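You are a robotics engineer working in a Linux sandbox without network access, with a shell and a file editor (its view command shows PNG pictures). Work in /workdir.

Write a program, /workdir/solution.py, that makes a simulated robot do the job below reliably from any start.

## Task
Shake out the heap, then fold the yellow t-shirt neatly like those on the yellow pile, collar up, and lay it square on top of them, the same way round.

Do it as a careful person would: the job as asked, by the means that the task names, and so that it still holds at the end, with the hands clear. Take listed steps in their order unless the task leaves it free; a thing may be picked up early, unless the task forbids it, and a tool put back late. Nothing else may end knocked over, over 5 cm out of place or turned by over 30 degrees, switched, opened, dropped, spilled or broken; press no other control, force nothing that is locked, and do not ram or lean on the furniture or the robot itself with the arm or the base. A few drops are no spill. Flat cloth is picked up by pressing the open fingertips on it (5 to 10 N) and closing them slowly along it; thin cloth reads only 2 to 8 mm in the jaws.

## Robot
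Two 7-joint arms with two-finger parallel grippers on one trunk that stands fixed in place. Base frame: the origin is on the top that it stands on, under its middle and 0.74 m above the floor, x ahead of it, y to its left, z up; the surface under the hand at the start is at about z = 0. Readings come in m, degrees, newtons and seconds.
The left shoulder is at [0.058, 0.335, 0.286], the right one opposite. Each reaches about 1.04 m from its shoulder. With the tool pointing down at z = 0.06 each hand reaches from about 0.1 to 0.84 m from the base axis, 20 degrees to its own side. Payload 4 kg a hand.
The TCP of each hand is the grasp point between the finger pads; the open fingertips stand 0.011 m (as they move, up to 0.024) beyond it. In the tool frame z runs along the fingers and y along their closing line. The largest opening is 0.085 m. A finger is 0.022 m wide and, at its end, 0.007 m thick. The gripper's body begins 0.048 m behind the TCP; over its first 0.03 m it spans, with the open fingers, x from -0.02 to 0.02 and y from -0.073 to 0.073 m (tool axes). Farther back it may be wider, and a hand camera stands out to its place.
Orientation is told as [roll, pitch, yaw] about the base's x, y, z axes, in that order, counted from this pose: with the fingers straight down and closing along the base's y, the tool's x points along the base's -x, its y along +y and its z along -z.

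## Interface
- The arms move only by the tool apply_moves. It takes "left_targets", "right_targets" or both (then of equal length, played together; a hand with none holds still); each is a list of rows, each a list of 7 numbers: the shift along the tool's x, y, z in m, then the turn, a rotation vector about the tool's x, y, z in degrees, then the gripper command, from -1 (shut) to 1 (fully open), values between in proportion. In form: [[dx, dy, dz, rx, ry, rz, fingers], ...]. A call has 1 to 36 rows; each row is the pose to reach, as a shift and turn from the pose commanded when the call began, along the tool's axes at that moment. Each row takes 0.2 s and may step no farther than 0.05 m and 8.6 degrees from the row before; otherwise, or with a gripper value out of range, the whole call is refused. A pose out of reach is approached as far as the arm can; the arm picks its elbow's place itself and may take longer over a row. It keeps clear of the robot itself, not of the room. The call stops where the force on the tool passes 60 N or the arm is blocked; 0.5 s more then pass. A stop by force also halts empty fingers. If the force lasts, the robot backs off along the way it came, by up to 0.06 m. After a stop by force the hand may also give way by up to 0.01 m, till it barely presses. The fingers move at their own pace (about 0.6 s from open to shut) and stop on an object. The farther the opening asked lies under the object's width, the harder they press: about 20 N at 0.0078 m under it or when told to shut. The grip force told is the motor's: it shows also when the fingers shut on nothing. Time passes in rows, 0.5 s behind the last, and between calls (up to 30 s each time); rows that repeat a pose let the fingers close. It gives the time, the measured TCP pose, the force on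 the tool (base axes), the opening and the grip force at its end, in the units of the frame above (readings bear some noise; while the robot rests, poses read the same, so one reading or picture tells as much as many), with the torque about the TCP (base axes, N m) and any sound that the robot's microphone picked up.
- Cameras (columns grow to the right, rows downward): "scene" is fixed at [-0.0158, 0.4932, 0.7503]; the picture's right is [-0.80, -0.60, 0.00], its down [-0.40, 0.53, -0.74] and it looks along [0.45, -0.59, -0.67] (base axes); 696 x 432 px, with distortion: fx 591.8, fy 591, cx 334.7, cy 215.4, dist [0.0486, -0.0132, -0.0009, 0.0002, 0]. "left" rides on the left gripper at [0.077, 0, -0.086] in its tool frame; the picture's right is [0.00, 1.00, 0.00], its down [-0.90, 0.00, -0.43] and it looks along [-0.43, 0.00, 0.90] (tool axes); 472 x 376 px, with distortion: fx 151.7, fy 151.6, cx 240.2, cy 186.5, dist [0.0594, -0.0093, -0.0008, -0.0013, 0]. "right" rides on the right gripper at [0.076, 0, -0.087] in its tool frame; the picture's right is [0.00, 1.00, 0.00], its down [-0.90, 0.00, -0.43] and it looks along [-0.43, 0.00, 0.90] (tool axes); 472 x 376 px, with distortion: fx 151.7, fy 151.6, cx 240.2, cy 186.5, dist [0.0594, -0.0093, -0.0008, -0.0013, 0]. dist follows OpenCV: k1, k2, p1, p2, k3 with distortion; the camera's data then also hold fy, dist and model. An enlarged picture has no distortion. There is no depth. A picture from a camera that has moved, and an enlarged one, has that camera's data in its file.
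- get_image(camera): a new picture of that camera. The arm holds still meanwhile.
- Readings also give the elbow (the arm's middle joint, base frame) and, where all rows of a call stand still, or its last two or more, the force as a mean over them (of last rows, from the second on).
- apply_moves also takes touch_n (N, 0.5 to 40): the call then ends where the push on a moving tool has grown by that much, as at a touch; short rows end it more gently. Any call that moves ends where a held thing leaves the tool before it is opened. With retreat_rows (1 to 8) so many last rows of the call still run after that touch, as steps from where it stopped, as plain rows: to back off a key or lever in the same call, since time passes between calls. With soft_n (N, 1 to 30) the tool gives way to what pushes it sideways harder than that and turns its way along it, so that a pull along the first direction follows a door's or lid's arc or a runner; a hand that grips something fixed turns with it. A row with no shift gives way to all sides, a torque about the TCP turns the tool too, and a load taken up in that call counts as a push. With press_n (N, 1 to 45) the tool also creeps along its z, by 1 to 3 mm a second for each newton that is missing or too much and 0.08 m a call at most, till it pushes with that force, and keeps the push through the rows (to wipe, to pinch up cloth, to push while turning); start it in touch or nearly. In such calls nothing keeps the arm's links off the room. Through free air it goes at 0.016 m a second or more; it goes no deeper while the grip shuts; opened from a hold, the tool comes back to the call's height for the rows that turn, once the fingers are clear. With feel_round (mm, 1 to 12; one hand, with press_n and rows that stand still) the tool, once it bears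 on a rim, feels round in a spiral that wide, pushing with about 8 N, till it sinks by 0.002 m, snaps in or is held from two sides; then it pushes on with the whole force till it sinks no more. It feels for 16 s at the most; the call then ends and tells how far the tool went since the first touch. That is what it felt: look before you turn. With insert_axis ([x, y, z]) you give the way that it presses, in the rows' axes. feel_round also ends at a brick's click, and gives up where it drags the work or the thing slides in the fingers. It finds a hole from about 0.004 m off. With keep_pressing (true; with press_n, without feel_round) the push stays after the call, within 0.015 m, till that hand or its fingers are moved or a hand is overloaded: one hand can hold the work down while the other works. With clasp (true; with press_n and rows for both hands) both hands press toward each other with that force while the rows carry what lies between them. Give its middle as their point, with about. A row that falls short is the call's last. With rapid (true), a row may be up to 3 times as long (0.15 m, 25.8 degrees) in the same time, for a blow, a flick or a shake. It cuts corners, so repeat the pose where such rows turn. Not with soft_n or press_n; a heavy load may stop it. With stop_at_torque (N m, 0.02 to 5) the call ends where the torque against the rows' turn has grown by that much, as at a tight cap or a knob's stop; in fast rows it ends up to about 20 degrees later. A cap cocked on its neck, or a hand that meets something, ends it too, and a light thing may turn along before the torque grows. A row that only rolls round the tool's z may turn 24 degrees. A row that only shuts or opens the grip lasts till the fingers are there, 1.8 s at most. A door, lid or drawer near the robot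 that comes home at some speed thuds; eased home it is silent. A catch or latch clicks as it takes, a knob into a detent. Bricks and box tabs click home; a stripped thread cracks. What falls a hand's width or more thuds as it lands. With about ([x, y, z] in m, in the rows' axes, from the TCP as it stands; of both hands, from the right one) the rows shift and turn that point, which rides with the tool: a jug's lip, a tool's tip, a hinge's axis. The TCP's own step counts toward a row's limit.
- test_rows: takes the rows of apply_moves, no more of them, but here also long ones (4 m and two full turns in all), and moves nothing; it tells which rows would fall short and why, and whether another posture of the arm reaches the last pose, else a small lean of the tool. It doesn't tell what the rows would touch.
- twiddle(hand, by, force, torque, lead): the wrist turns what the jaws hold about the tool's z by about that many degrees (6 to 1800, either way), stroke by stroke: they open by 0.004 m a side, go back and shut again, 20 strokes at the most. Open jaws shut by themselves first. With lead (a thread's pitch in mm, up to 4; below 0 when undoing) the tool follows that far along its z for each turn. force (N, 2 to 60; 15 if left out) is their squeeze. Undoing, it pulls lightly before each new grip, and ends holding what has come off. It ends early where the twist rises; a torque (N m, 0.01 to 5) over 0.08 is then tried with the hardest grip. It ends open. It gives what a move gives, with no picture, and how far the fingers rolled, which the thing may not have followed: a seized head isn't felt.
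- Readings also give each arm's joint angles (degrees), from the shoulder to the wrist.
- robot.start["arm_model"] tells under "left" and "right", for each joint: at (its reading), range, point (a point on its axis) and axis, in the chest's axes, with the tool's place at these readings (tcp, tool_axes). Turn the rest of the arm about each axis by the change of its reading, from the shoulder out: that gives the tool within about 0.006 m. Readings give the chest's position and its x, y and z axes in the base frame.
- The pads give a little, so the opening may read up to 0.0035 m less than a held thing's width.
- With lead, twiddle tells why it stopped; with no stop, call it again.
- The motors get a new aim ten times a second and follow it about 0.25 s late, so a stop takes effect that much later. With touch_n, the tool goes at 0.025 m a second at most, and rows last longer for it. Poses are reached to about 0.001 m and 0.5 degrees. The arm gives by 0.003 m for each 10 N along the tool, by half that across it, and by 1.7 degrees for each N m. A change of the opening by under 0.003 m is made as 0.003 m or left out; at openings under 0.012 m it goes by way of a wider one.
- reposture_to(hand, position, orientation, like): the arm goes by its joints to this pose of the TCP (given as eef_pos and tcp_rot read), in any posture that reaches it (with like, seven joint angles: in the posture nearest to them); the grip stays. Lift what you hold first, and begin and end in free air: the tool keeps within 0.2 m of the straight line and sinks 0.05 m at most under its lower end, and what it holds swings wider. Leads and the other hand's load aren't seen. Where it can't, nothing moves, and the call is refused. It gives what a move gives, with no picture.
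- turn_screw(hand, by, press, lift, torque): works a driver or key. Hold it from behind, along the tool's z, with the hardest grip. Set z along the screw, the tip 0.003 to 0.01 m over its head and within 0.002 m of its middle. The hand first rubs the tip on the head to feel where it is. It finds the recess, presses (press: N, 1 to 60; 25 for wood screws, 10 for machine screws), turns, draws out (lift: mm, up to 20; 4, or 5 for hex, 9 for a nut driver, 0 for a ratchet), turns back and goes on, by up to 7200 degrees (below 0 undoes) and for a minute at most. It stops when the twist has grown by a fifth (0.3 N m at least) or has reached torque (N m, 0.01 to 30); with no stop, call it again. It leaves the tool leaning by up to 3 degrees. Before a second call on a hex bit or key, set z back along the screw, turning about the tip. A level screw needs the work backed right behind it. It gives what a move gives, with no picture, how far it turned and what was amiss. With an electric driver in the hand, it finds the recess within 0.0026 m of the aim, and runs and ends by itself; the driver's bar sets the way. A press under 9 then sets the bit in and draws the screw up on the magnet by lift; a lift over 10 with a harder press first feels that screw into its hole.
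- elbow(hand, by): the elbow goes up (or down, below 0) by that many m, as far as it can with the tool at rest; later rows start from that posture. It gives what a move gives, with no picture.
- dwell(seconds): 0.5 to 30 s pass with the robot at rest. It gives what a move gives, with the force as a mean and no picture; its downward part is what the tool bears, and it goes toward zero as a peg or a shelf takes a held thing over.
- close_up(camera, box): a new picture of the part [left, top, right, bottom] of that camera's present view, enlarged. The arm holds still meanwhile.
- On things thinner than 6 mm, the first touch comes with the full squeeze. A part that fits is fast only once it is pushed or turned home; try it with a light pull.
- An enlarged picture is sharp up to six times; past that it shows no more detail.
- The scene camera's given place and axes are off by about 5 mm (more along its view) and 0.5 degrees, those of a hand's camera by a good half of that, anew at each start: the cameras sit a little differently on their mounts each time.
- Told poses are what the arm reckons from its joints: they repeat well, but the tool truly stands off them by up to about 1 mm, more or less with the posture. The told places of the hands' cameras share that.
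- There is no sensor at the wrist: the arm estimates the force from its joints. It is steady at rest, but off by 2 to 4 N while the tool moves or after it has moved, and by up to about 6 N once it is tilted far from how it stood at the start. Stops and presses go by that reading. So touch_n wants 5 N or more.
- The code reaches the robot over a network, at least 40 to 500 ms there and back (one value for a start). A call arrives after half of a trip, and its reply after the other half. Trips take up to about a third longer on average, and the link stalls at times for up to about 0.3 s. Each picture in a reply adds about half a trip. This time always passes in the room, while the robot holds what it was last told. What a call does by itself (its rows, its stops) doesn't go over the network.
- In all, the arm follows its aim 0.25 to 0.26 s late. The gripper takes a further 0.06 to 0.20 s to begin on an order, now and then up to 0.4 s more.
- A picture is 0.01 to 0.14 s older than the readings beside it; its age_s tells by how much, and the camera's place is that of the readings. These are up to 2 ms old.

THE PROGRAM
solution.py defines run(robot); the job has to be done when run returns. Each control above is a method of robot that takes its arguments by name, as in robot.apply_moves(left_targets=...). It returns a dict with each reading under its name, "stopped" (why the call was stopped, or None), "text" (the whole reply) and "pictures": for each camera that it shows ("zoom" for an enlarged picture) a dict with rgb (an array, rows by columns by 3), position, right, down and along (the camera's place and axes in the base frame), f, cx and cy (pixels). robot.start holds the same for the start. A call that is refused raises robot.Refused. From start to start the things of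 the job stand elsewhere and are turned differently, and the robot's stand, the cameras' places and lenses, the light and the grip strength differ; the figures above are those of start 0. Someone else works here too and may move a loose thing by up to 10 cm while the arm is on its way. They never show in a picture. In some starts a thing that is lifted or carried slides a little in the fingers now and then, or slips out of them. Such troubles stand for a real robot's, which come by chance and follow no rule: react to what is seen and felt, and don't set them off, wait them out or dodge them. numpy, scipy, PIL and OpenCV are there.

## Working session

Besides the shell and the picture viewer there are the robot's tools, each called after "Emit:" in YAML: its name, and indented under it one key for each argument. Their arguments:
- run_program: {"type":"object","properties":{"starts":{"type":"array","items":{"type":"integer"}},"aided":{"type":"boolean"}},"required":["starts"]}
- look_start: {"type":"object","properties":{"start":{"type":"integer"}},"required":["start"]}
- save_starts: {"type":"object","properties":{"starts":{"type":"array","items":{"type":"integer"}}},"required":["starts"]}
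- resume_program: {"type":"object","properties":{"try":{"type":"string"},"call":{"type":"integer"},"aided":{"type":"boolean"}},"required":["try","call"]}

Start 0 reads:
time_s: 0.0
left_eef_pos: [0.4903, 0.2328, 0.319]
left_tcp_rot: [0.0, 0.0, -0.1]
left_wrist_force: [0.0, 0.0, 0.0]
left_wrist_torque: [0.0, 0.0, 0.0]
left_gripper_width: 0.0853
left_grasp_force: 0.1
left_joint angles: [-27.3, 33.1, -69.5, 80.7, 30.8, 87.0, 139.6]
left_elbow: [0.255, 0.441, 0.642]
right_eef_pos: [0.4346, -0.1503, 0.265]
right_tcp_rot: [0.0, 0.0, -0.1]
right_wrist_force: [0.0, 0.0, 0.0]
right_wrist_torque: [0.0, 0.0, 0.0]
right_gripper_width: 0.0853
right_grasp_force: 0.0
right_joint angles: [-1.1, 21.0, -36.9, 93.3, 13.3, 70.2, 141.4]
right_elbow: [0.2071, -0.34, 0.6802]
chest position: [0.0001, -0.0, 0.2859]
chest axes: [[1.0, 0.0, 0.0], [0.0, 1.0, 0.0], [0.0, 0.0, 1.0]]
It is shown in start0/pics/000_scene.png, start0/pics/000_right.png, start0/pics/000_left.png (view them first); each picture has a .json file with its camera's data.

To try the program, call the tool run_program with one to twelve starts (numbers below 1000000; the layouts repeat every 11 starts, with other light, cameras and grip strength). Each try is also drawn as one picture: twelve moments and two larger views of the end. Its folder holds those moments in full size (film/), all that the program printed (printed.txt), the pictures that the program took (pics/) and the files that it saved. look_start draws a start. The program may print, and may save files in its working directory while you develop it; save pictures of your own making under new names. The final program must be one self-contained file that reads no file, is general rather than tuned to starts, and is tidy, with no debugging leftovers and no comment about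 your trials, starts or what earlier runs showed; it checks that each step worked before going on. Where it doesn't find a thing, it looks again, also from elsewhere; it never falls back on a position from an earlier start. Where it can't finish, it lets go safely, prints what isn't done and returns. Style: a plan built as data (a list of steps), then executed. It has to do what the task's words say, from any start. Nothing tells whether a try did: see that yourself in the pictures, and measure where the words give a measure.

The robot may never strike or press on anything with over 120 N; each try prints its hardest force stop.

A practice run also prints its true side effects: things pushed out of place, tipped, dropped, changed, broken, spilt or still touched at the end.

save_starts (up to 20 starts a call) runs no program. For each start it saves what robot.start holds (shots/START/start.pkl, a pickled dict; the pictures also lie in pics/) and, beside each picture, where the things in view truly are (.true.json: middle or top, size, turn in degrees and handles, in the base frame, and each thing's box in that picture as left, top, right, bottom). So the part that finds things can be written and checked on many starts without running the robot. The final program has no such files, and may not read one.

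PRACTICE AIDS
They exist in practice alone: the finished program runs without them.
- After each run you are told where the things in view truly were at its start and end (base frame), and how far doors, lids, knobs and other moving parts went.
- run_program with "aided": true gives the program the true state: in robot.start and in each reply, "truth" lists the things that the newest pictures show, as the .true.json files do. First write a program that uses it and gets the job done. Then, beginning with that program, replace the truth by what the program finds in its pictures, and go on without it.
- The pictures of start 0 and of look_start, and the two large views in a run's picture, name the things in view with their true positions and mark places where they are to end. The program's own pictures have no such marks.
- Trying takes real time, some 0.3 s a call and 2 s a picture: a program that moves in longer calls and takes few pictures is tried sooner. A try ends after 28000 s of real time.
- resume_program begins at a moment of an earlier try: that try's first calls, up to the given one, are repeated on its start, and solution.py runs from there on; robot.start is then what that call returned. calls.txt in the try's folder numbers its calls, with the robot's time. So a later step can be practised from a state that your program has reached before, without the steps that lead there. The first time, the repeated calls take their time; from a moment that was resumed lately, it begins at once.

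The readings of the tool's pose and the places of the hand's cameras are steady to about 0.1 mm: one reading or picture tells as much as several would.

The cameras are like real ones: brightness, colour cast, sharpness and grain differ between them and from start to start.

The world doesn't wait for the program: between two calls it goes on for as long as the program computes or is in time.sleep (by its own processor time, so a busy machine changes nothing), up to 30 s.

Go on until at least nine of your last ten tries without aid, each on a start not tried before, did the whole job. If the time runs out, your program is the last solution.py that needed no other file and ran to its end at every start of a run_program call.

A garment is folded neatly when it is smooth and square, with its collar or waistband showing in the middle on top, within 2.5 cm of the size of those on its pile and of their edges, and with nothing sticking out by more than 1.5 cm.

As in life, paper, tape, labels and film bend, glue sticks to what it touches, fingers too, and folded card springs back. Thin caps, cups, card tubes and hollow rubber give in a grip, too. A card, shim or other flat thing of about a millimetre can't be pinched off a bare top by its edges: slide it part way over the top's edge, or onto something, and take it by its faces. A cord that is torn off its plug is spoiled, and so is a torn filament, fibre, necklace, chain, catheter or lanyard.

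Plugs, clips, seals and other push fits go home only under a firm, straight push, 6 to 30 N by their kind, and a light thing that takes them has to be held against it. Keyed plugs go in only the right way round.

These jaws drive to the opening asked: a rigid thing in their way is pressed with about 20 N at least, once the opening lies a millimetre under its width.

```bash
cd /workdir; ls -laR . | head -50; cat start0/pics/*.json; nproc; free -g; python3 -c "import sys, numpy, scipy, cv2, PIL; print(sys.version, numpy.__version__, scipy.__version__, cv2.__version__)"; pip list 2>/dev/null
```

```text
.:
total 16
drwxr-xr-x  4 agent agent 4096 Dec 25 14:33 .
drwxr-xr-x 22 root  root  4096 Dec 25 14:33 ..
drwxr-xr-x  2 agent agent 4096 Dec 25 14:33 pics
drwxr-xr-x  3 agent agent 4096 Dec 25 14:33 start0

./pics:
total 8
drwxr-xr-x 2 agent agent 4096 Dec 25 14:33 .
drwxr-xr-x 4 agent agent 4096 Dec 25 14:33 ..

./start0:
total 12
drwxr-xr-x 3 agent agent 4096 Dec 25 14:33 .
drwxr-xr-x 4 agent agent 4096 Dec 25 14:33 ..
drwxr-xr-x 2 agent agent 4096 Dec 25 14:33 pics

./start0/pics:
total 896
drwxr-xr-x 2 agent agent   4096 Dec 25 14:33 .
drwxr-xr-x 3 agent agent   4096 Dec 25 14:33 ..
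-rw-r--r-- 1 agent agent    276 Jan  1  1970 000_left.json
-rw-r--r-- 1 agent agent 242475 Jan  1  1970 000_left.png
-rw-r--r-- 1 agent agent    278 Jan  1  1970 000_right.json
-rw-r--r-- 1 agent agent 257396 Jan  1  1970 000_right.png
-rw-r--r-- 1 agent agent    279 Jan  1  1970 000_scene.json
-rw-r--r-- 1 agent agent 392790 Jan  1  1970 000_scene.png
{"position": [0.4146, 0.2329, 0.4055], "right": [0.0008, 1.0, -0.0003], "down": [0.9024, -0.0006, 0.4311], "along": [0.4311, -0.0006, -0.9024], "f": 151.7, "cx": 240.2, "cy": 186.5, "fy": 151.6, "dist": [0.0594, -0.0093, -0.0008, -0.0013, 0], "model": "radial", "age_s": 0.04}{"position": [0.3578, -0.1501, 0.3535], "right": [0.0016, 1.0, -0.0001], "down": [0.9024, -0.0014, 0.4309], "along": [0.4309, -0.0007, -0.9024], "f": 151.7, "cx": 240.2, "cy": 186.5, "fy": 151.6, "dist": [0.0594, -0.0093, -0.0008, -0.0013, 0], "model": "radial", "age_s": 0.028}{"position": [-0.0158, 0.4932, 0.7503], "right": [-0.7971, -0.6039, 0.0], "down": [-0.4029, 0.5318, -0.7449], "along": [0.4498, -0.5937, -0.6672], "f": 591.8, "cx": 334.7, "cy": 215.4, "fy": 591.0, "dist": [0.0486, -0.0132, -0.0009, 0.0002, 0], "model": "radial", "age_s": 0.079}2
               total        used        free      shared  buff/cache   available
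Mem:               3           0           3           0           0           3
Swap:              0           0           0
3.13.15 (main, Aug  5 2026, 12:25:43) [GCC 15.3.0] 2.3.5 1.16.1 4.12.0
```

View /workdir/start0/pics/000_scene.png

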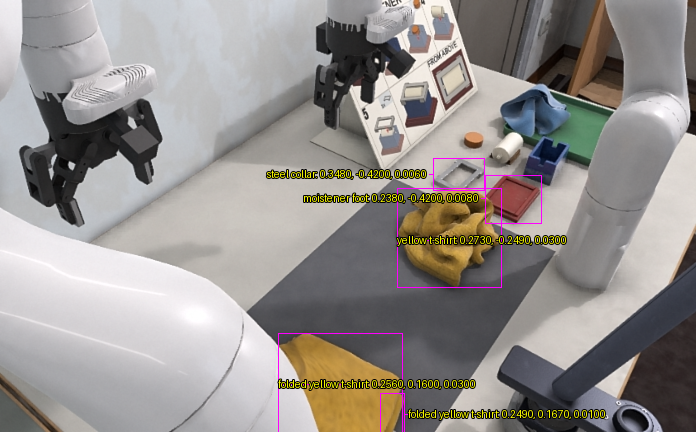

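View /workdir/start0/pics/000_left.png

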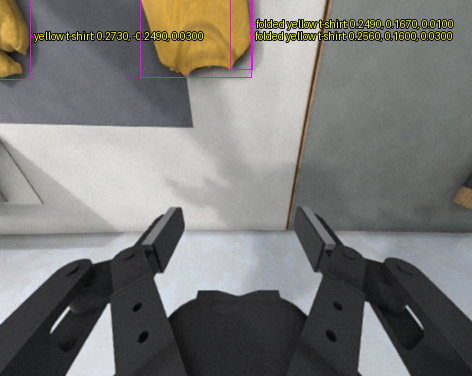

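View /workdir/start0/pics/000_right.png

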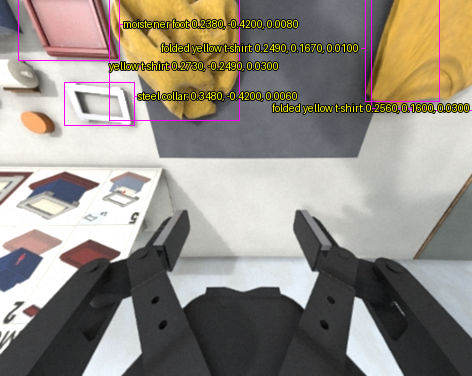

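Emit:
save_starts:
  starts: [0,1,2,3,4,5,6,7,8,9,10]

```text
shots/0: start.pkl, pics/000_scene.true.json, pics/000_right.true.json, pics/000_left.true.json
shots/1: start.pkl, pics/000_scene.true.json, pics/000_right.true.json, pics/000_left.true.json
shots/2: start.pkl, pics/000_scene.true.json, pics/000_right.true.json, pics/000_left.true.json
shots/3: start.pkl, pics/000_scene.true.json, pics/000_right.true.json, pics/000_left.true.json
shots/4: start.pkl, pics/000_scene.true.json, pics/000_right.true.json, pics/000_left.true.json
shots/5: start.pkl, pics/000_scene.true.json, pics/000_right.true.json, pics/000_left.true.json
shots/6: start.pkl, pics/000_scene.true.json, pics/000_right.true.json, pics/000_left.true.json
shots/7: start.pkl, pics/000_scene.true.json, pics/000_right.true.json, pics/000_left.true.json
shots/8: start.pkl, pics/000_scene.true.json, pics/000_right.true.json, pics/000_left.true.json
shots/9: start.pkl, pics/000_scene.true.json, pics/000_right.true.json, pics/000_left.true.json
shots/10: start.pkl, pics/000_scene.true.json, pics/000_right.true.json, pics/000_left.true.json
```

Emit:
look_start:
  start: 1

```text
time_s: 0.0
left_eef_pos: [0.3592, 0.4675, 0.3562]
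left_tcp_rot: [0.0, 0.0, -0.1]
left_wrist_force: [0.0, 0.0, 0.0]
left_wrist_torque: [0.0, 0.0, 0.0]
left_gripper_width: 0.0853
left_grasp_force: 0.0
left_joint angles: [-7.4, 2.0, 18.4, 95.5, -0.7, 82.6, -154.1]
left_elbow: [0.0763, 0.3378, 0.7061]
right_eef_pos: [0.3748, 0.03, 0.3477]
right_tcp_rot: [0.0, 0.0, 0.0]
right_wrist_force: [0.0, 0.0, 0.0]
right_wrist_torque: [0.0, 0.0, 0.0]
right_gripper_width: 0.0853
right_grasp_force: 0.0
right_joint angles: [50.5, 22.9, 2.9, 70.0, -1.1, 87.1, 132.3]
right_elbow: [0.1691, -0.2071, 0.673]
chest position: [0.0001, 0.0002, 0.286]
chest axes: [[1.0, -0.0004, 0.0], [0.0004, 1.0, 0.0], [0.0, 0.0, 1.0]]
pictures: runs/002_start1/pics/000_scene.png, runs/002_start1/pics/000_right.png, runs/002_start1/pics/000_left.png
```

```bash
cd /workdir; mkdir -p tmp; ls shots/0 shots/0/pics; cat shots/0/pics/000_scene.true.json; python3 - <<'E'
import pickle, json, numpy as np, cv2
ims=[]
for s in range(11):
    d=pickle.load(open(f'shots/{s}/start.pkl','rb'))
    if s==0:
        for k,v in d.items():
            if k!='pictures': print(k, v)
        for c,p in d['pictures'].items(): print(c,{k:v for k,v in p.items() if k!='rgb'})
    print(s, d['left_eef_pos'], d['right_eef_pos'], d['pictures']['scene']['position'], d['pictures']['scene']['along'])
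    seen={}
    for c in ['scene','left','right']:
        t=json.load(open(f'shots/{s}/pics/000_{c}.true.json'))
        if s==0 and c=='scene': print(type(t))
    ims.append(d['pictures']['scene']['rgb'])
ims.append(np.zeros_like(ims[0]))
g=np.vstack([np.hstack(ims[i*2:i*2+2]) for i in range(3)])
cv2.imwrite('tmp/a.png',g[...,::-1])
g=np.vstack([np.hstack(ims[i*2:i*2+2]) for i in range(3,6)])
cv2.imwrite('tmp/b.png',g[...,::-1])
E
```

```text
shots/0:
pics
start.pkl

shots/0/pics:
000_left.json
000_left.png
000_left.true.json
000_right.json
000_right.png
000_right.true.json
000_scene.json
000_scene.png
000_scene.true.json
{"time_s": 0.0, "things": [{"name": "yellow t-shirt", "centre": [0.273, -0.249, 0.03], "corners": [[0.348, -0.292, 0.016], [0.357, -0.204, 0.004], [0.211, -0.156, 0.002], [0.212, -0.31, 0.005]], "top_z": 0.098, "own_corners": [[0.254, -0.194, 0.002], [0.32, -0.184, 0.002], [0.353, -0.245, 0.002], [0.246, -0.274, 0.001]], "lies_open": 0.21, "neck": [0.325, -0.247, 0.038], "box": [397, 188, 501, 287]}, {"name": "folded yellow t-shirt", "centre": [0.256, 0.16, 0.03], "size": [0.18, 0.199, 0.02], "yaw": -82.0, "tilt": 0, "foot_top_z": [0.02, 0.041], "box": [278, 333, 402, 441]}, {"name": "steel collar", "centre": [0.348, -0.42, 0.006], "size": [0.098, 0.063, 0.011], "yaw": -94.0, "tilt": 0, "foot_top_z": [0.0, 0.011], "box": [433, 158, 484, 190]}, {"name": "folded yellow t-shirt", "centre": [0.249, 0.167, 0.01], "size": [0.18, 0.199, 0.02], "yaw": -85.0, "tilt": 0, "foot_top_z": [-0.002, 0.022], "box": [380, 393, 404, 441]}, {"name": "moistener foot", "centre": [0.238, -0.42, 0.008], "size": [0.112, 0.08, 0.016], "yaw": -90.0, "tilt": 0, "foot_top_z": [0.0, 0.016], "box": [485, 175, 541, 223]}]}stopped None
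text time_s: 0.0
left_eef_pos: [0.4903, 0.2328, 0.319]
left_tcp_rot: [0.0, 0.0, -0.1]
left_wrist_force: [0.0, 0.0, 0.0]
left_wrist_torque: [0.0, 0.0, 0.0]
left_gripper_width: 0.0853
left_grasp_force: 0.1
left_joint angles: [-27.3, 33.1, -69.5, 80.7, 30.8, 87.0, 139.6]
left_elbow: [0.255, 0.441, 0.642]
right_eef_pos: [0.4346, -0.1503, 0.265]
right_tcp_rot: [0.0, 0.0, -0.1]
right_wrist_force: [0.0, 0.0, 0.0]
right_wrist_torque: [0.0, 0.0, 0.0]
right_gripper_width: 0.0853
right_grasp_force: 0.0
right_joint angles: [-1.1, 21.0, -36.9, 93.3, 13.3, 70.2, 141.4]
right_elbow: [0.2071, -0.34, 0.6802]
chest position: [0.0001, -0.0, 0.2859]
chest axes: [[1.0, 0.0, 0.0], [0.0, 1.0, 0.0], [0.0, 0.0, 1.0]]
time_s 0.0
left_eef_pos [0.4903, 0.2328, 0.319]
left_tcp_rot [0.0, 0.0, -0.1]
left_wrist_force [0.0, 0.0, 0.0]
left_wrist_torque [0.0, 0.0, 0.0]
left_gripper_width 0.0853
left_grasp_force 0.1
left_joint angles [-27.3, 33.1, -69.5, 80.7, 30.8, 87.0, 139.6]
left_elbow [0.255, 0.441, 0.642]
right_eef_pos [0.4346, -0.1503, 0.265]
right_tcp_rot [0.0, 0.0, -0.1]
right_wrist_force [0.0, 0.0, 0.0]
right_wrist_torque [0.0, 0.0, 0.0]
right_gripper_width 0.0853
right_grasp_force 0.0
right_joint angles [-1.1, 21.0, -36.9, 93.3, 13.3, 70.2, 141.4]
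right_elbow [0.2071, -0.34, 0.6802]
chest position [0.0001, -0.0, 0.2859]
chest axes [[1.0, 0.0, 0.0], [0.0, 1.0, 0.0], [0.0, 0.0, 1.0]]
arm_model {'left': {'at': [-27.29, 33.08, -69.54, 80.68, 30.77, 86.96, 139.59], 'range': [[-175.0, 175.0], [-126.0, 126.0], [-175.0, 175.0], [2.0, 145.0], [-175.0, 175.0], [-117.0, 117.0], [-175.0, 175.0]], 'point': [[0.06, 0.33, -0.1283], [0.0575, 0.3348, 0.0], [0.1567, 0.3931, 0.1763], [0.2553, 0.4415, 0.3558], [0.4101, 0.302, 0.3482], [0.4904, 0.2331, 0.3426], [0.4903, 0.2329, 0.1751]], 'axis': [[0.0, 0.0, -1.0], [-0.4584, 0.8887, 0.0], [0.4851, 0.2502, 0.8379], [0.5375, 0.6705, -0.5114], [0.7593, -0.6487, -0.0525], [0.6495, 0.7603, -0.0005], [0.0001, -0.0008, -1.0]], 'slides': [False, False, False, False, False, False, False], 'tcp': [0.4903, 0.2328, 0.0331], 'tool_axes': [[-1.0, 0.0017, -0.0001], [0.0017, 1.0, -0.0008], [0.0001, -0.0008, -1.0]]}, 'right': {'at': [-1.11, 20.98, -36.91, 93.32, 13.25, 70.16, 141.37], 'range': [[-175.0, 175.0], [-126.0, 126.0], [-175.0, 175.0], [2.0, 145.0], [-175.0, 175.0], [-117.0, 117.0], [-175.0, 175.0]], 'point': [[0.06, -0.33, -0.1283], [0.0599, -0.3354, 0.0], [0.1351, -0.3432, 0.1965], [0.2069, -0.3395, 0.3943], [0.3569, -0.2123, 0.3248], [0.4347, -0.1502, 0.2888], [0.4346, -0.1502, 0.1213]], 'axis': [[0.0, 0.0, 1.0], [0.0194, 0.9998, 0.0], [-0.358, 0.007, -0.9337], [-0.5451, 0.8103, 0.2151], [-0.736, -0.5854, 0.3399], [-0.6226, 0.7825, -0.0005], [0.0001, 0.0007, 1.0]], 'slides': [False, False, False, False, False, False, False], 'tcp': [0.4346, -0.1503, -0.0207], 'tool_axes': [[-1.0, 0.0021, 0.0001], [0.0021, 1.0, -0.0007], [-0.0001, -0.0007, -1.0]]}}
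scene {'position': array([-0.0158,  0.4932,  0.7503]), 'right': array([-0.7971, -0.6039,  0.    ]), 'down': array([-0.4029,  0.5318, -0.7449]), 'along': array([ 0.4498, -0.5937, -0.6672]), 'f': 591.8, 'cx': 334.7, 'cy': 215.4, 'fy': 591.0, 'dist': array([ 0.0486, -0.0132, -0.0009,  0.0002,  0.    ]), 'model': 'radial', 'age_s': 0.079}
right {'position': array([ 0.3578, -0.1501,  0.3535]), 'right': array([ 1.6e-03,  1.0e+00, -1.0e-04]), 'down': array([ 0.9024, -0.0014,  0.4309]), 'along': array([ 4.309e-01, -7.000e-04, -9.024e-01]), 'f': 151.7, 'cx': 240.2, 'cy': 186.5, 'fy': 151.6, 'dist': array([ 0.0594, -0.0093, -0.0008, -0.0013,  0.    ]), 'model': 'radial', 'age_s': 0.028}
left {'position': array([0.4146, 0.2329, 0.4055]), 'right': array([ 8.e-04,  1.e+00, -3.e-04]), 'down': array([ 9.024e-01, -6.000e-04,  4.311e-01]), 'along': array([ 4.311e-01, -6.000e-04, -9.024e-01]), 'f': 151.7, 'cx': 240.2, 'cy': 186.5, 'fy': 151.6, 'dist': array([ 0.0594, -0.0093, -0.0008, -0.0013,  0.    ]), 'model': 'radial', 'age_s': 0.04}
0 [0.4903, 0.2328, 0.319] [0.4346, -0.1503, 0.265] [-0.0158  0.4932  0.7503] [ 0.4498 -0.5937 -0.6672]
<class 'dict'>
1 [0.3592, 0.4675, 0.3562] [0.3748, 0.03, 0.3477] [0.635  0.0215 0.7892] [-0.4752  0.341  -0.8111]
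2 [0.4566, -0.06, 0.3663] [0.2701, -0.3728, 0.2731] [-0.389  -0.0481  0.807 ] [ 0.6473  0.0647 -0.7595]
3 [0.457, -0.0516, 0.3752] [0.2967, -0.3514, 0.2887] [0.6615 0.1266 0.7777] [-0.6561 -0.2768 -0.702 ]
4 [0.4399, 0.1349, 0.2688] [0.4834, -0.2478, 0.2695] [-0.0763 -0.4586  0.7323] [ 0.4627  0.5304 -0.7103]
5 [0.3568, 0.1188, 0.3705] [0.354, -0.1249, 0.3685] [ 0.6248 -0.0071  0.8057] [-0.6112 -0.0216 -0.7912]
6 [0.4708, 0.2712, 0.2672] [0.4506, -0.0908, 0.3124] [-0.0876 -0.3163  0.8256] [ 0.4166  0.4641 -0.7817]
7 [0.3981, 0.2293, 0.3341] [0.3664, -0.0851, 0.3696] [-0.0911 -0.3276  0.8228] [ 0.3969  0.493  -0.7742]
8 [0.397, 0.2325, 0.367] [0.3716, -0.0567, 0.3441] [-0.19   -0.3161  0.8019] [ 0.5036  0.476  -0.721 ]
9 [0.4086, 0.6071, 0.2928] [0.3758, 0.0017, 0.3033] [ 0.5924 -0.201   0.7244] [-0.4845  0.5075 -0.7125]
10 [0.3609, 0.2857, 0.3307] [0.5362, -0.0893, 0.2682] [ 0.4962 -0.525   0.6469] [-0.4196  0.6613 -0.6217]
```

View /workdir/tmp/a.png

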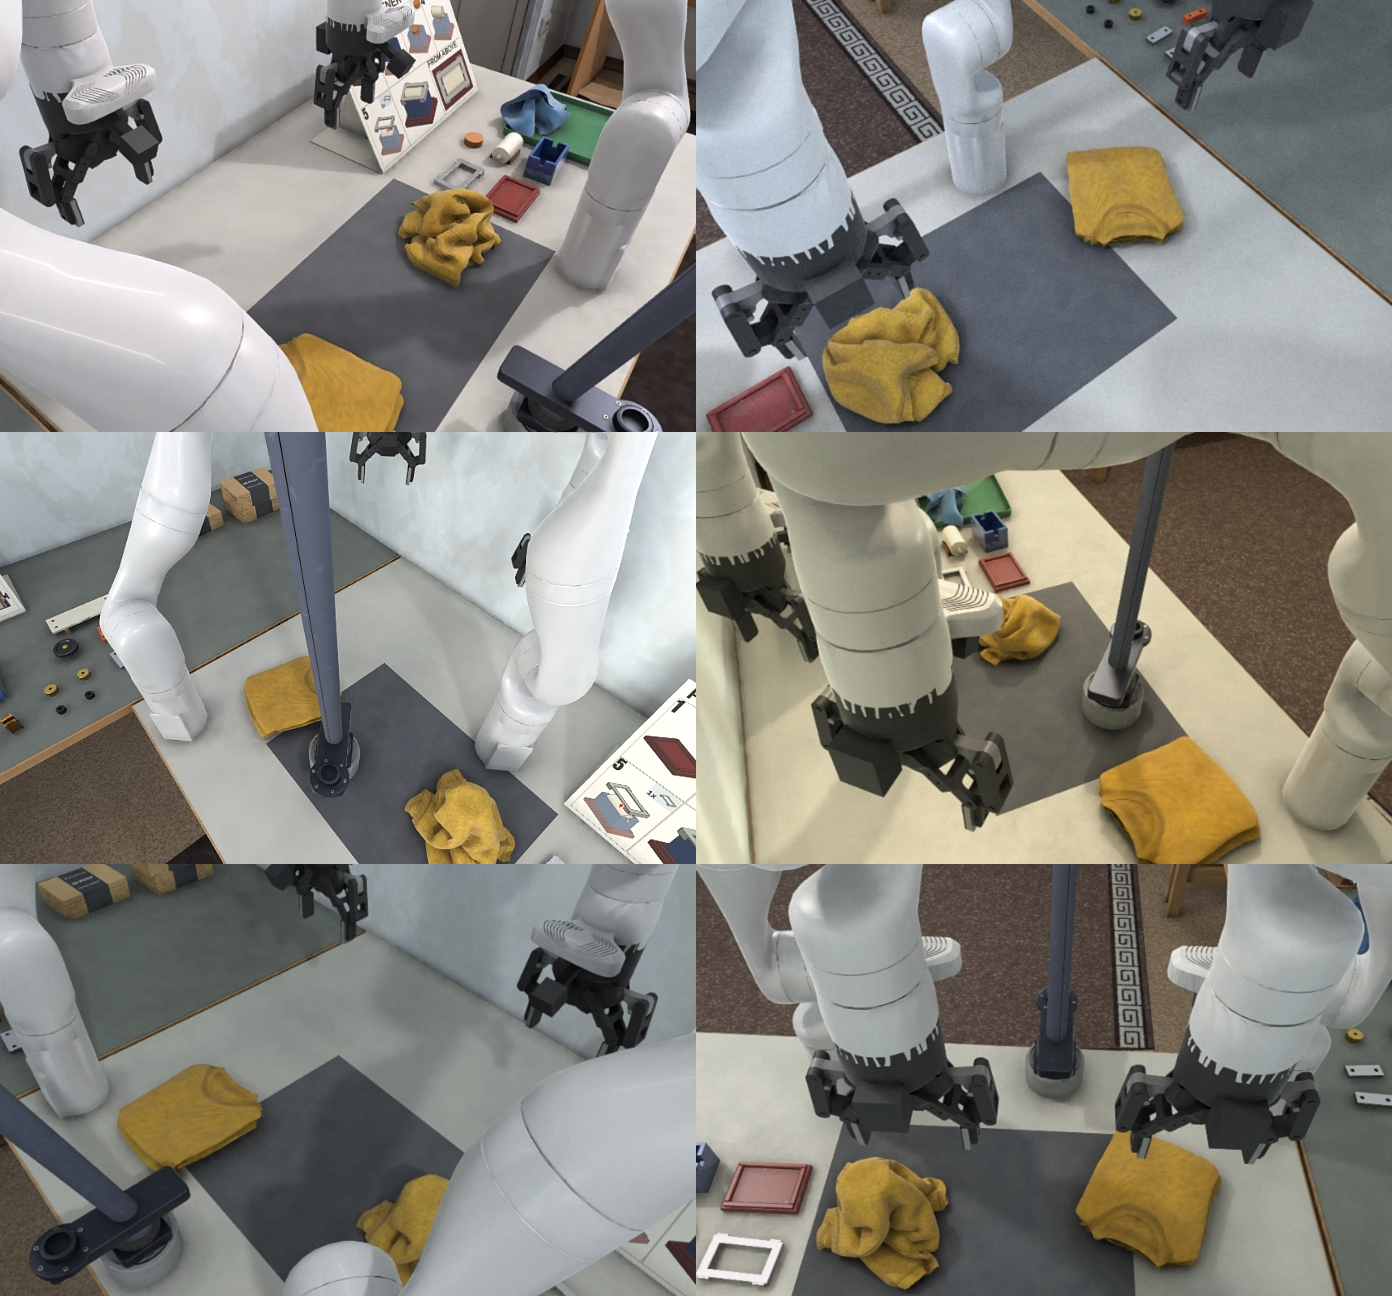

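View /workdir/tmp/b.png

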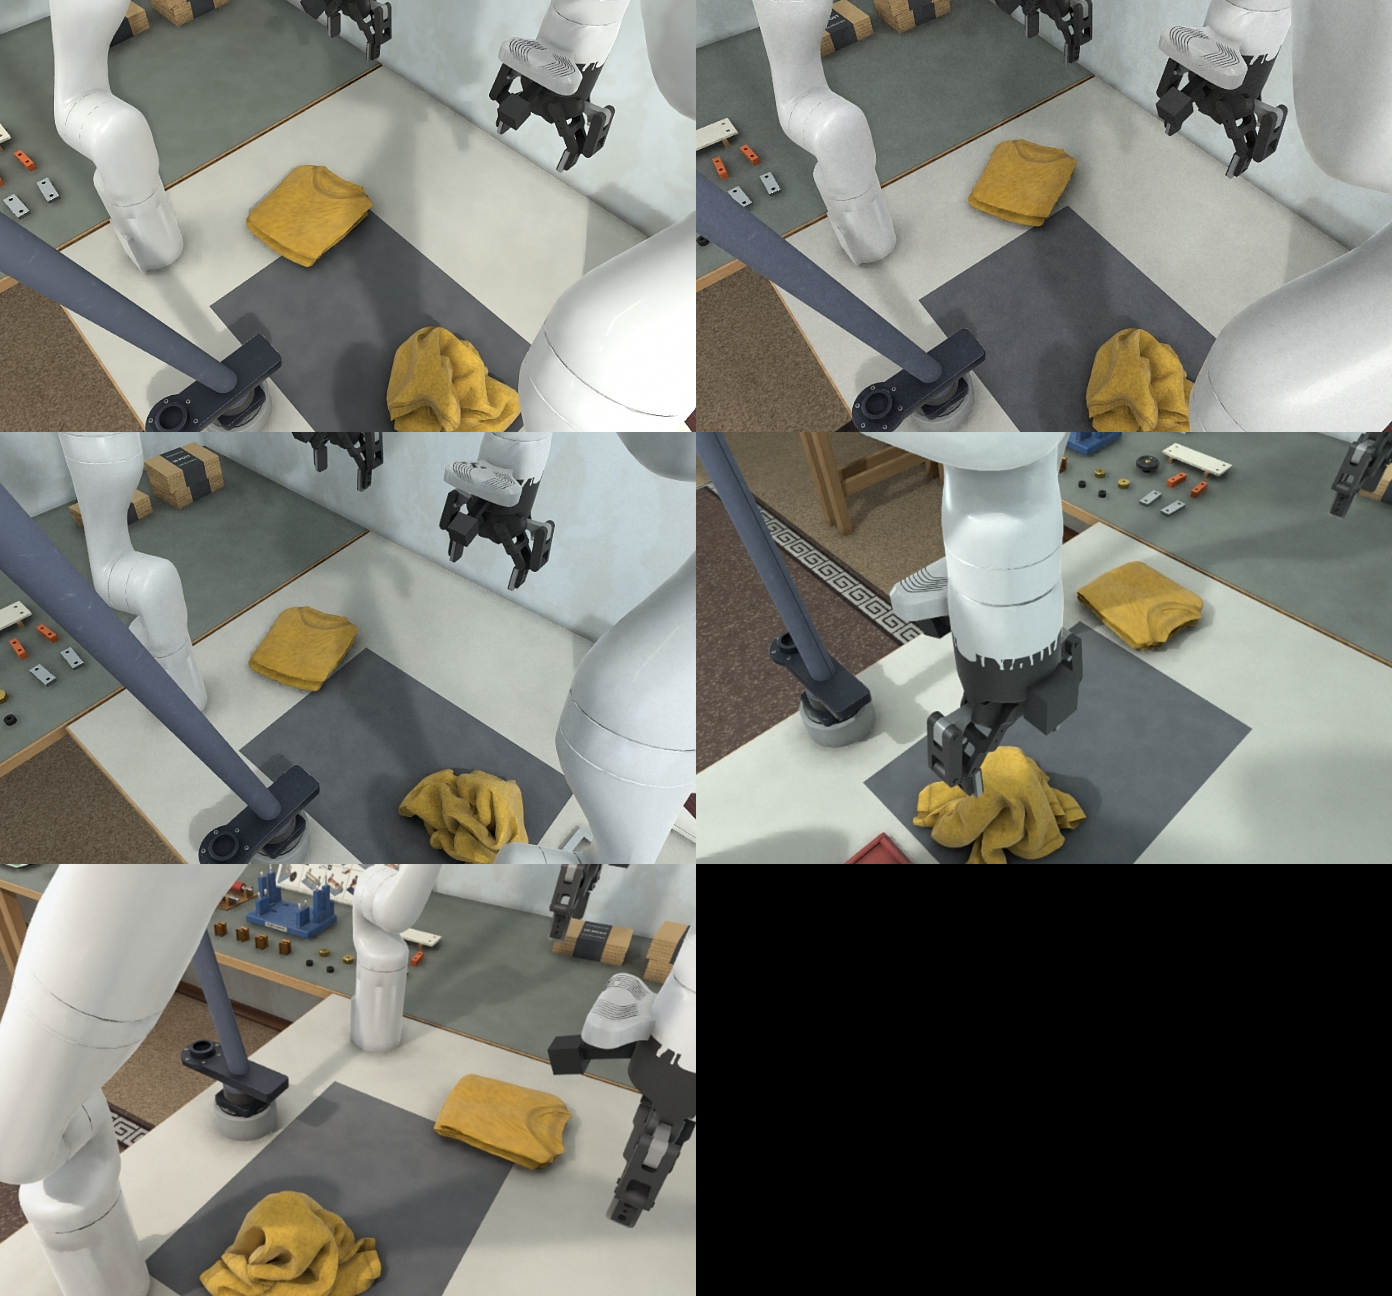

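```bash
cd /workdir; python3 - <<'E'
import pickle, json, numpy as np, cv2
ims=[]
for s in range(11):
    d=pickle.load(open(f'shots/{s}/start.pkl','rb'))
    seen={}
    for c in ['scene','left','right']:
        t=json.load(open(f'shots/{s}/pics/000_{c}.true.json'))
        for th in t['things']:
            th.pop('box')
            seen[th['name']+str(th['centre'])]=th
    print('---',s, d['left_elbow'], d['right_elbow'], d['arm_model']['left']['point'][0],d['arm_model']['right']['point'][0])
    for k,v in seen.items():
        if 'shirt' in k: print(v['name'],v['centre'],v.get('size'),v.get('yaw'),v.get('foot_top_z'),v.get('lies_open'), v.get('top_z'))
        else: print(v['name'],v['centre'],v.get('size'),v.get('yaw'))
    ims.append(np.hstack([d['pictures']['left']['rgb'][:260],d['pictures']['right']['rgb'][:260]]))
ims.append(np.zeros_like(ims[0]))
g=np.vstack([np.hstack(ims[i*2:i*2+2]) for i in range(6)])
cv2.imwrite('tmp/a.png',g[...,::-1])
E
```

```text
Traceback (most recent call last):
  File "<stdin>", line 9, in <module>
KeyError: 'box'
```

View /workdir/tmp/a.png

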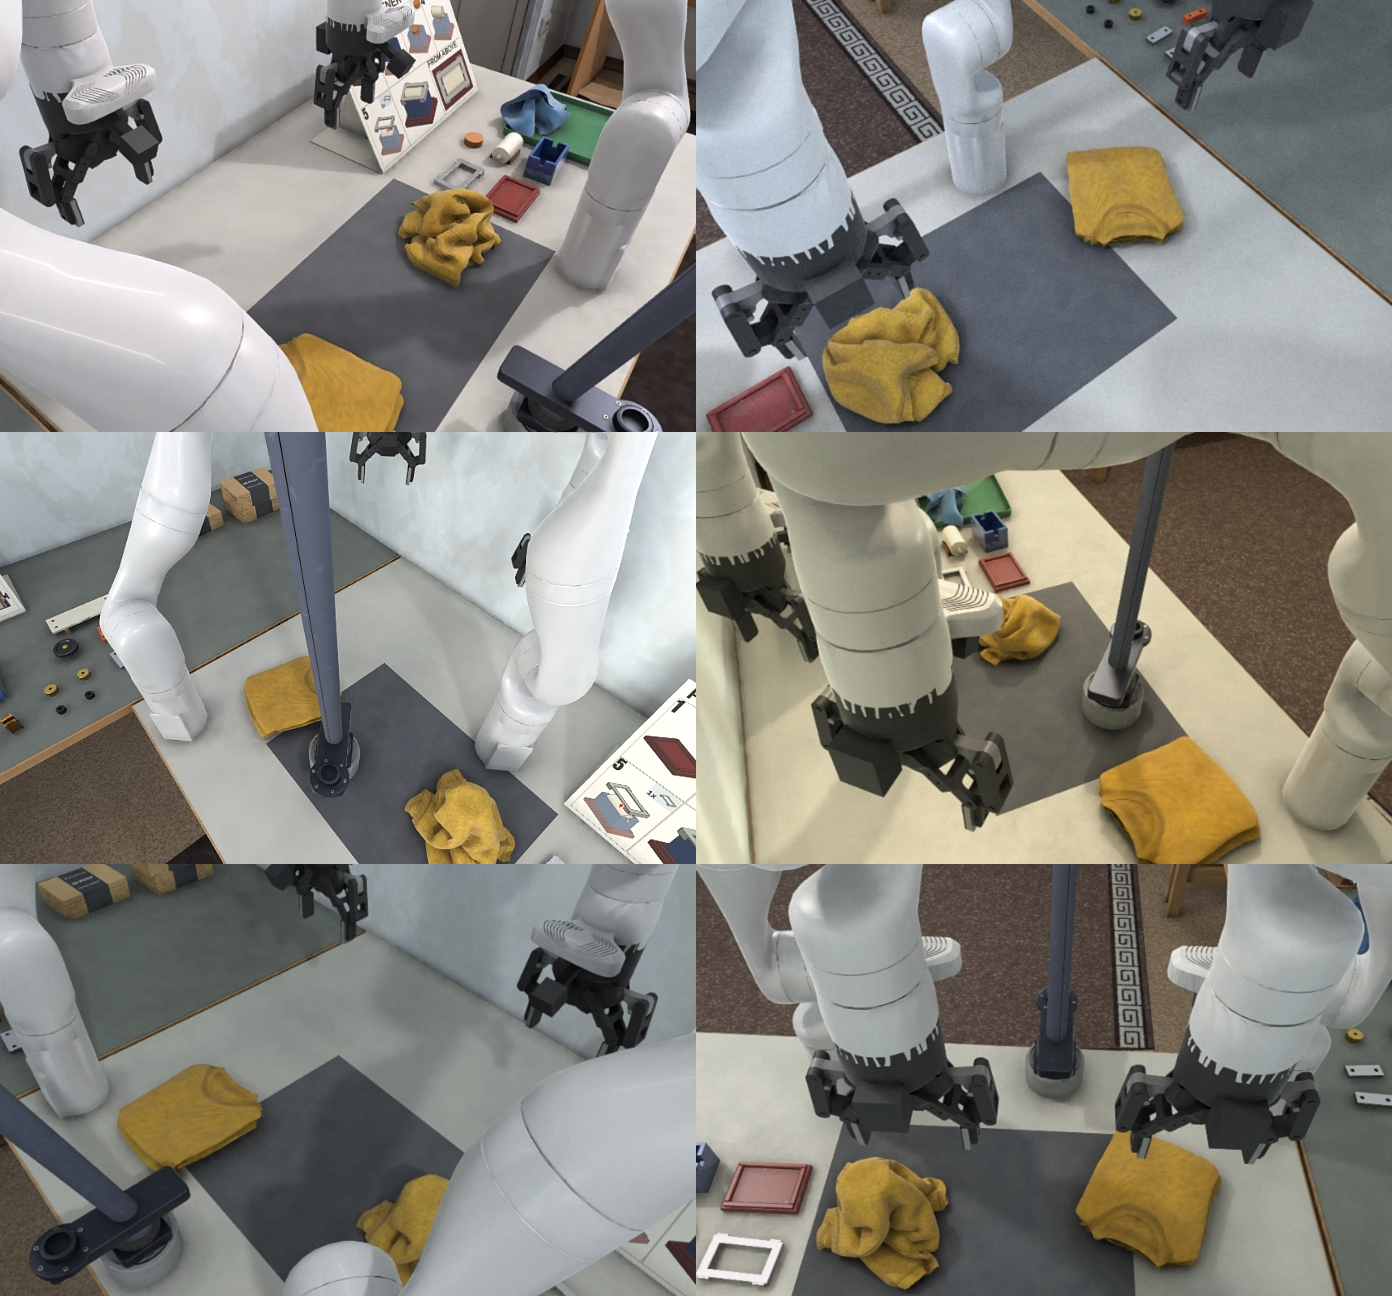

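```bash
cd /workdir; python3 - <<'E'
import pickle, json, numpy as np, cv2
ims=[]
for s in range(11):
    d=pickle.load(open(f'shots/{s}/start.pkl','rb'))
    seen={}
    for c in ['scene','left','right']:
        t=json.load(open(f'shots/{s}/pics/000_{c}.true.json'))
        for th in t['things']:
            th.pop('box',None)
            seen[th['name']+str(th.get('centre'))]=th
    print('---',s, d['arm_model']['left']['point'][0],d['arm_model']['right']['point'][0])
    for k,v in seen.items():
        if 'shirt' in k: print(v['name'],v['centre'],v.get('size'),v.get('yaw'),v.get('foot_top_z'),v.get('lies_open'), v.get('top_z'))
        else: print(v['name'],v.get('centre'),v.get('size'),v.get('yaw'))
    ims.append(np.hstack([d['pictures']['left']['rgb'][:260],d['pictures']['right']['rgb'][:260]]))
ims.append(np.zeros_like(ims[0]))
g=np.vstack([np.hstack(ims[i*2:i*2+2]) for i in range(6)])
cv2.imwrite('tmp/c.png',g[...,::-1])
E
```

```text
--- 0 [0.06, 0.33, -0.1283] [0.06, -0.33, -0.1283]
yellow t-shirt [0.273, -0.249, 0.03] None None None 0.21 0.098
folded yellow t-shirt [0.256, 0.16, 0.03] [0.18, 0.199, 0.02] -82.0 [0.02, 0.041] None None
steel collar [0.348, -0.42, 0.006] [0.098, 0.063, 0.011] -94.0
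folded yellow t-shirt [0.249, 0.167, 0.01] [0.18, 0.199, 0.02] -85.0 [-0.002, 0.022] None None
moistener foot [0.238, -0.42, 0.008] [0.112, 0.08, 0.016] -90.0
--- 1 [0.06, 0.33, -0.1283] [0.06, -0.33, -0.1283]
yellow t-shirt [0.273, 0.051, 0.03] None None None 0.21 0.098
folded yellow t-shirt [0.244, 0.489, 0.03] [0.18, 0.199, 0.02] -119.0 [0.02, 0.041] None None
folded yellow t-shirt [0.236, 0.497, 0.01] [0.18, 0.199, 0.02] -122.0 [-0.002, 0.022] None None
steel collar [0.348, -0.12, 0.006] [0.098, 0.063, 0.011] -94.0
moistener foot [0.238, -0.12, 0.008] [0.112, 0.08, 0.016] -90.0
moistener leaflet [0.572, -0.245, 0.133] [0.42, 0.193, 0.265] -90.0
white roller [0.306, -0.25, 0.022] [0.038, 0.038, 0.088] 1.0
felt wick [0.383, -0.25, 0.009] [0.04, 0.04, 0.017] -90.0
roller chock [0.308, -0.25, 0.006] [0.05, 0.048, 0.012] -90.0
--- 2 [0.06, 0.33, -0.1283] [0.06, -0.33, -0.1283]
yellow t-shirt [-0.108, -0.232, 0.035] None None None 0.22 0.117
--- 3 [0.06, 0.33, -0.1283] [0.06, -0.33, -0.1283]
yellow t-shirt [-0.097, -0.229, 0.03] None None None 0.2 0.098
--- 4 [0.06, 0.33, -0.1283] [0.06, -0.33, -0.1283]
yellow t-shirt [0.287, -0.241, 0.035] None None None 0.22 0.117
steel collar [0.348, -0.42, 0.006] [0.098, 0.063, 0.011] -94.0
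folded yellow t-shirt [0.172, 0.154, 0.03] [0.18, 0.199, 0.02] -87.0 [0.02, 0.041] None None
moistener leaflet [0.571, -0.545, 0.133] [0.42, 0.193, 0.265] -90.0
folded yellow t-shirt [0.166, 0.158, 0.01] [0.18, 0.199, 0.02] -89.0 [-0.002, 0.022] None None
moistener foot [0.238, -0.42, 0.008] [0.112, 0.08, 0.016] -90.0
felt wick [0.383, -0.55, 0.009] [0.04, 0.04, 0.017] -90.0
white roller [0.306, -0.55, 0.022] [0.038, 0.038, 0.088] 1.0
roller chock [0.308, -0.55, 0.006] [0.05, 0.048, 0.012] -90.0
--- 5 [0.06, 0.33, -0.1283] [0.06, -0.33, -0.1283]
yellow t-shirt [0.278, -0.239, 0.035] None None None 0.22 0.117
folded yellow t-shirt [0.232, 0.144, 0.03] [0.18, 0.199, 0.02] -112.0 [0.02, 0.041] None None
folded yellow t-shirt [0.224, 0.15, 0.01] [0.18, 0.199, 0.02] -115.0 [-0.002, 0.022] None None
--- 6 [0.06, 0.33, -0.1283] [0.06, -0.33, -0.1283]
yellow t-shirt [0.243, -0.181, 0.03] None None None 0.2 0.098
folded yellow t-shirt [0.312, 0.201, 0.03] [0.18, 0.199, 0.02] -78.0 [0.02, 0.041] None None
folded yellow t-shirt [0.305, 0.208, 0.01] [0.18, 0.199, 0.02] -81.0 [-0.002, 0.022] None None
steel collar [0.298, -0.37, 0.006] [0.098, 0.063, 0.011] -94.0
--- 7 [0.06, 0.33, -0.1283] [0.06, -0.33, -0.1283]
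yellow t-shirt [0.243, -0.181, 0.03] None None None 0.2 0.098
folded yellow t-shirt [0.373, 0.265, 0.03] [0.18, 0.199, 0.02] -59.0 [0.02, 0.041] None None
folded yellow t-shirt [0.364, 0.265, 0.01] [0.18, 0.199, 0.02] -62.0 [-0.002, 0.022] None None
--- 8 [0.06, 0.33, -0.1283] [0.06, -0.33, -0.1283]
yellow t-shirt [0.223, -0.199, 0.03] None None None 0.21 0.098
folded yellow t-shirt [0.315, 0.254, 0.03] [0.18, 0.199, 0.02] -70.0 [0.02, 0.041] None None
folded yellow t-shirt [0.307, 0.26, 0.01] [0.18, 0.199, 0.02] -73.0 [-0.002, 0.022] None None
--- 9 [0.06, 0.33, -0.1283] [0.06, -0.33, -0.1283]
yellow t-shirt [0.288, 0.059, 0.035] None None None 0.22 0.117
steel collar [0.348, -0.12, 0.006] [0.098, 0.063, 0.011] -94.0
moistener foot [0.238, -0.12, 0.008] [0.112, 0.08, 0.016] -90.0
folded yellow t-shirt [0.176, 0.514, 0.03] [0.18, 0.199, 0.02] -96.0 [0.02, 0.041] None None
folded yellow t-shirt [0.17, 0.519, 0.01] [0.18, 0.199, 0.02] -99.0 [-0.002, 0.022] None None
moistener leaflet [0.572, -0.245, 0.133] [0.42, 0.193, 0.265] -90.0
white roller [0.306, -0.25, 0.022] [0.038, 0.038, 0.088] 1.0
felt wick [0.383, -0.25, 0.009] [0.04, 0.04, 0.017] -90.0
roller chock [0.308, -0.25, 0.006] [0.05, 0.048, 0.012] -90.0
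blue well [0.223, -0.25, 0.026] [0.084, 0.056, 0.052] -87.0
--- 10 [0.06, 0.33, -0.1283] [0.06, -0.33, -0.1283]
yellow t-shirt [0.228, -0.189, 0.035] None None None 0.22 0.117
folded yellow t-shirt [0.361, 0.22, 0.03] [0.18, 0.199, 0.02] -83.0 [0.02, 0.041] None None
folded yellow t-shirt [0.355, 0.227, 0.01] [0.18, 0.199, 0.02] -85.0 [-0.002, 0.022] None None
moistener leaflet [0.521, -0.495, 0.133] [0.42, 0.193, 0.265] -90.0
```

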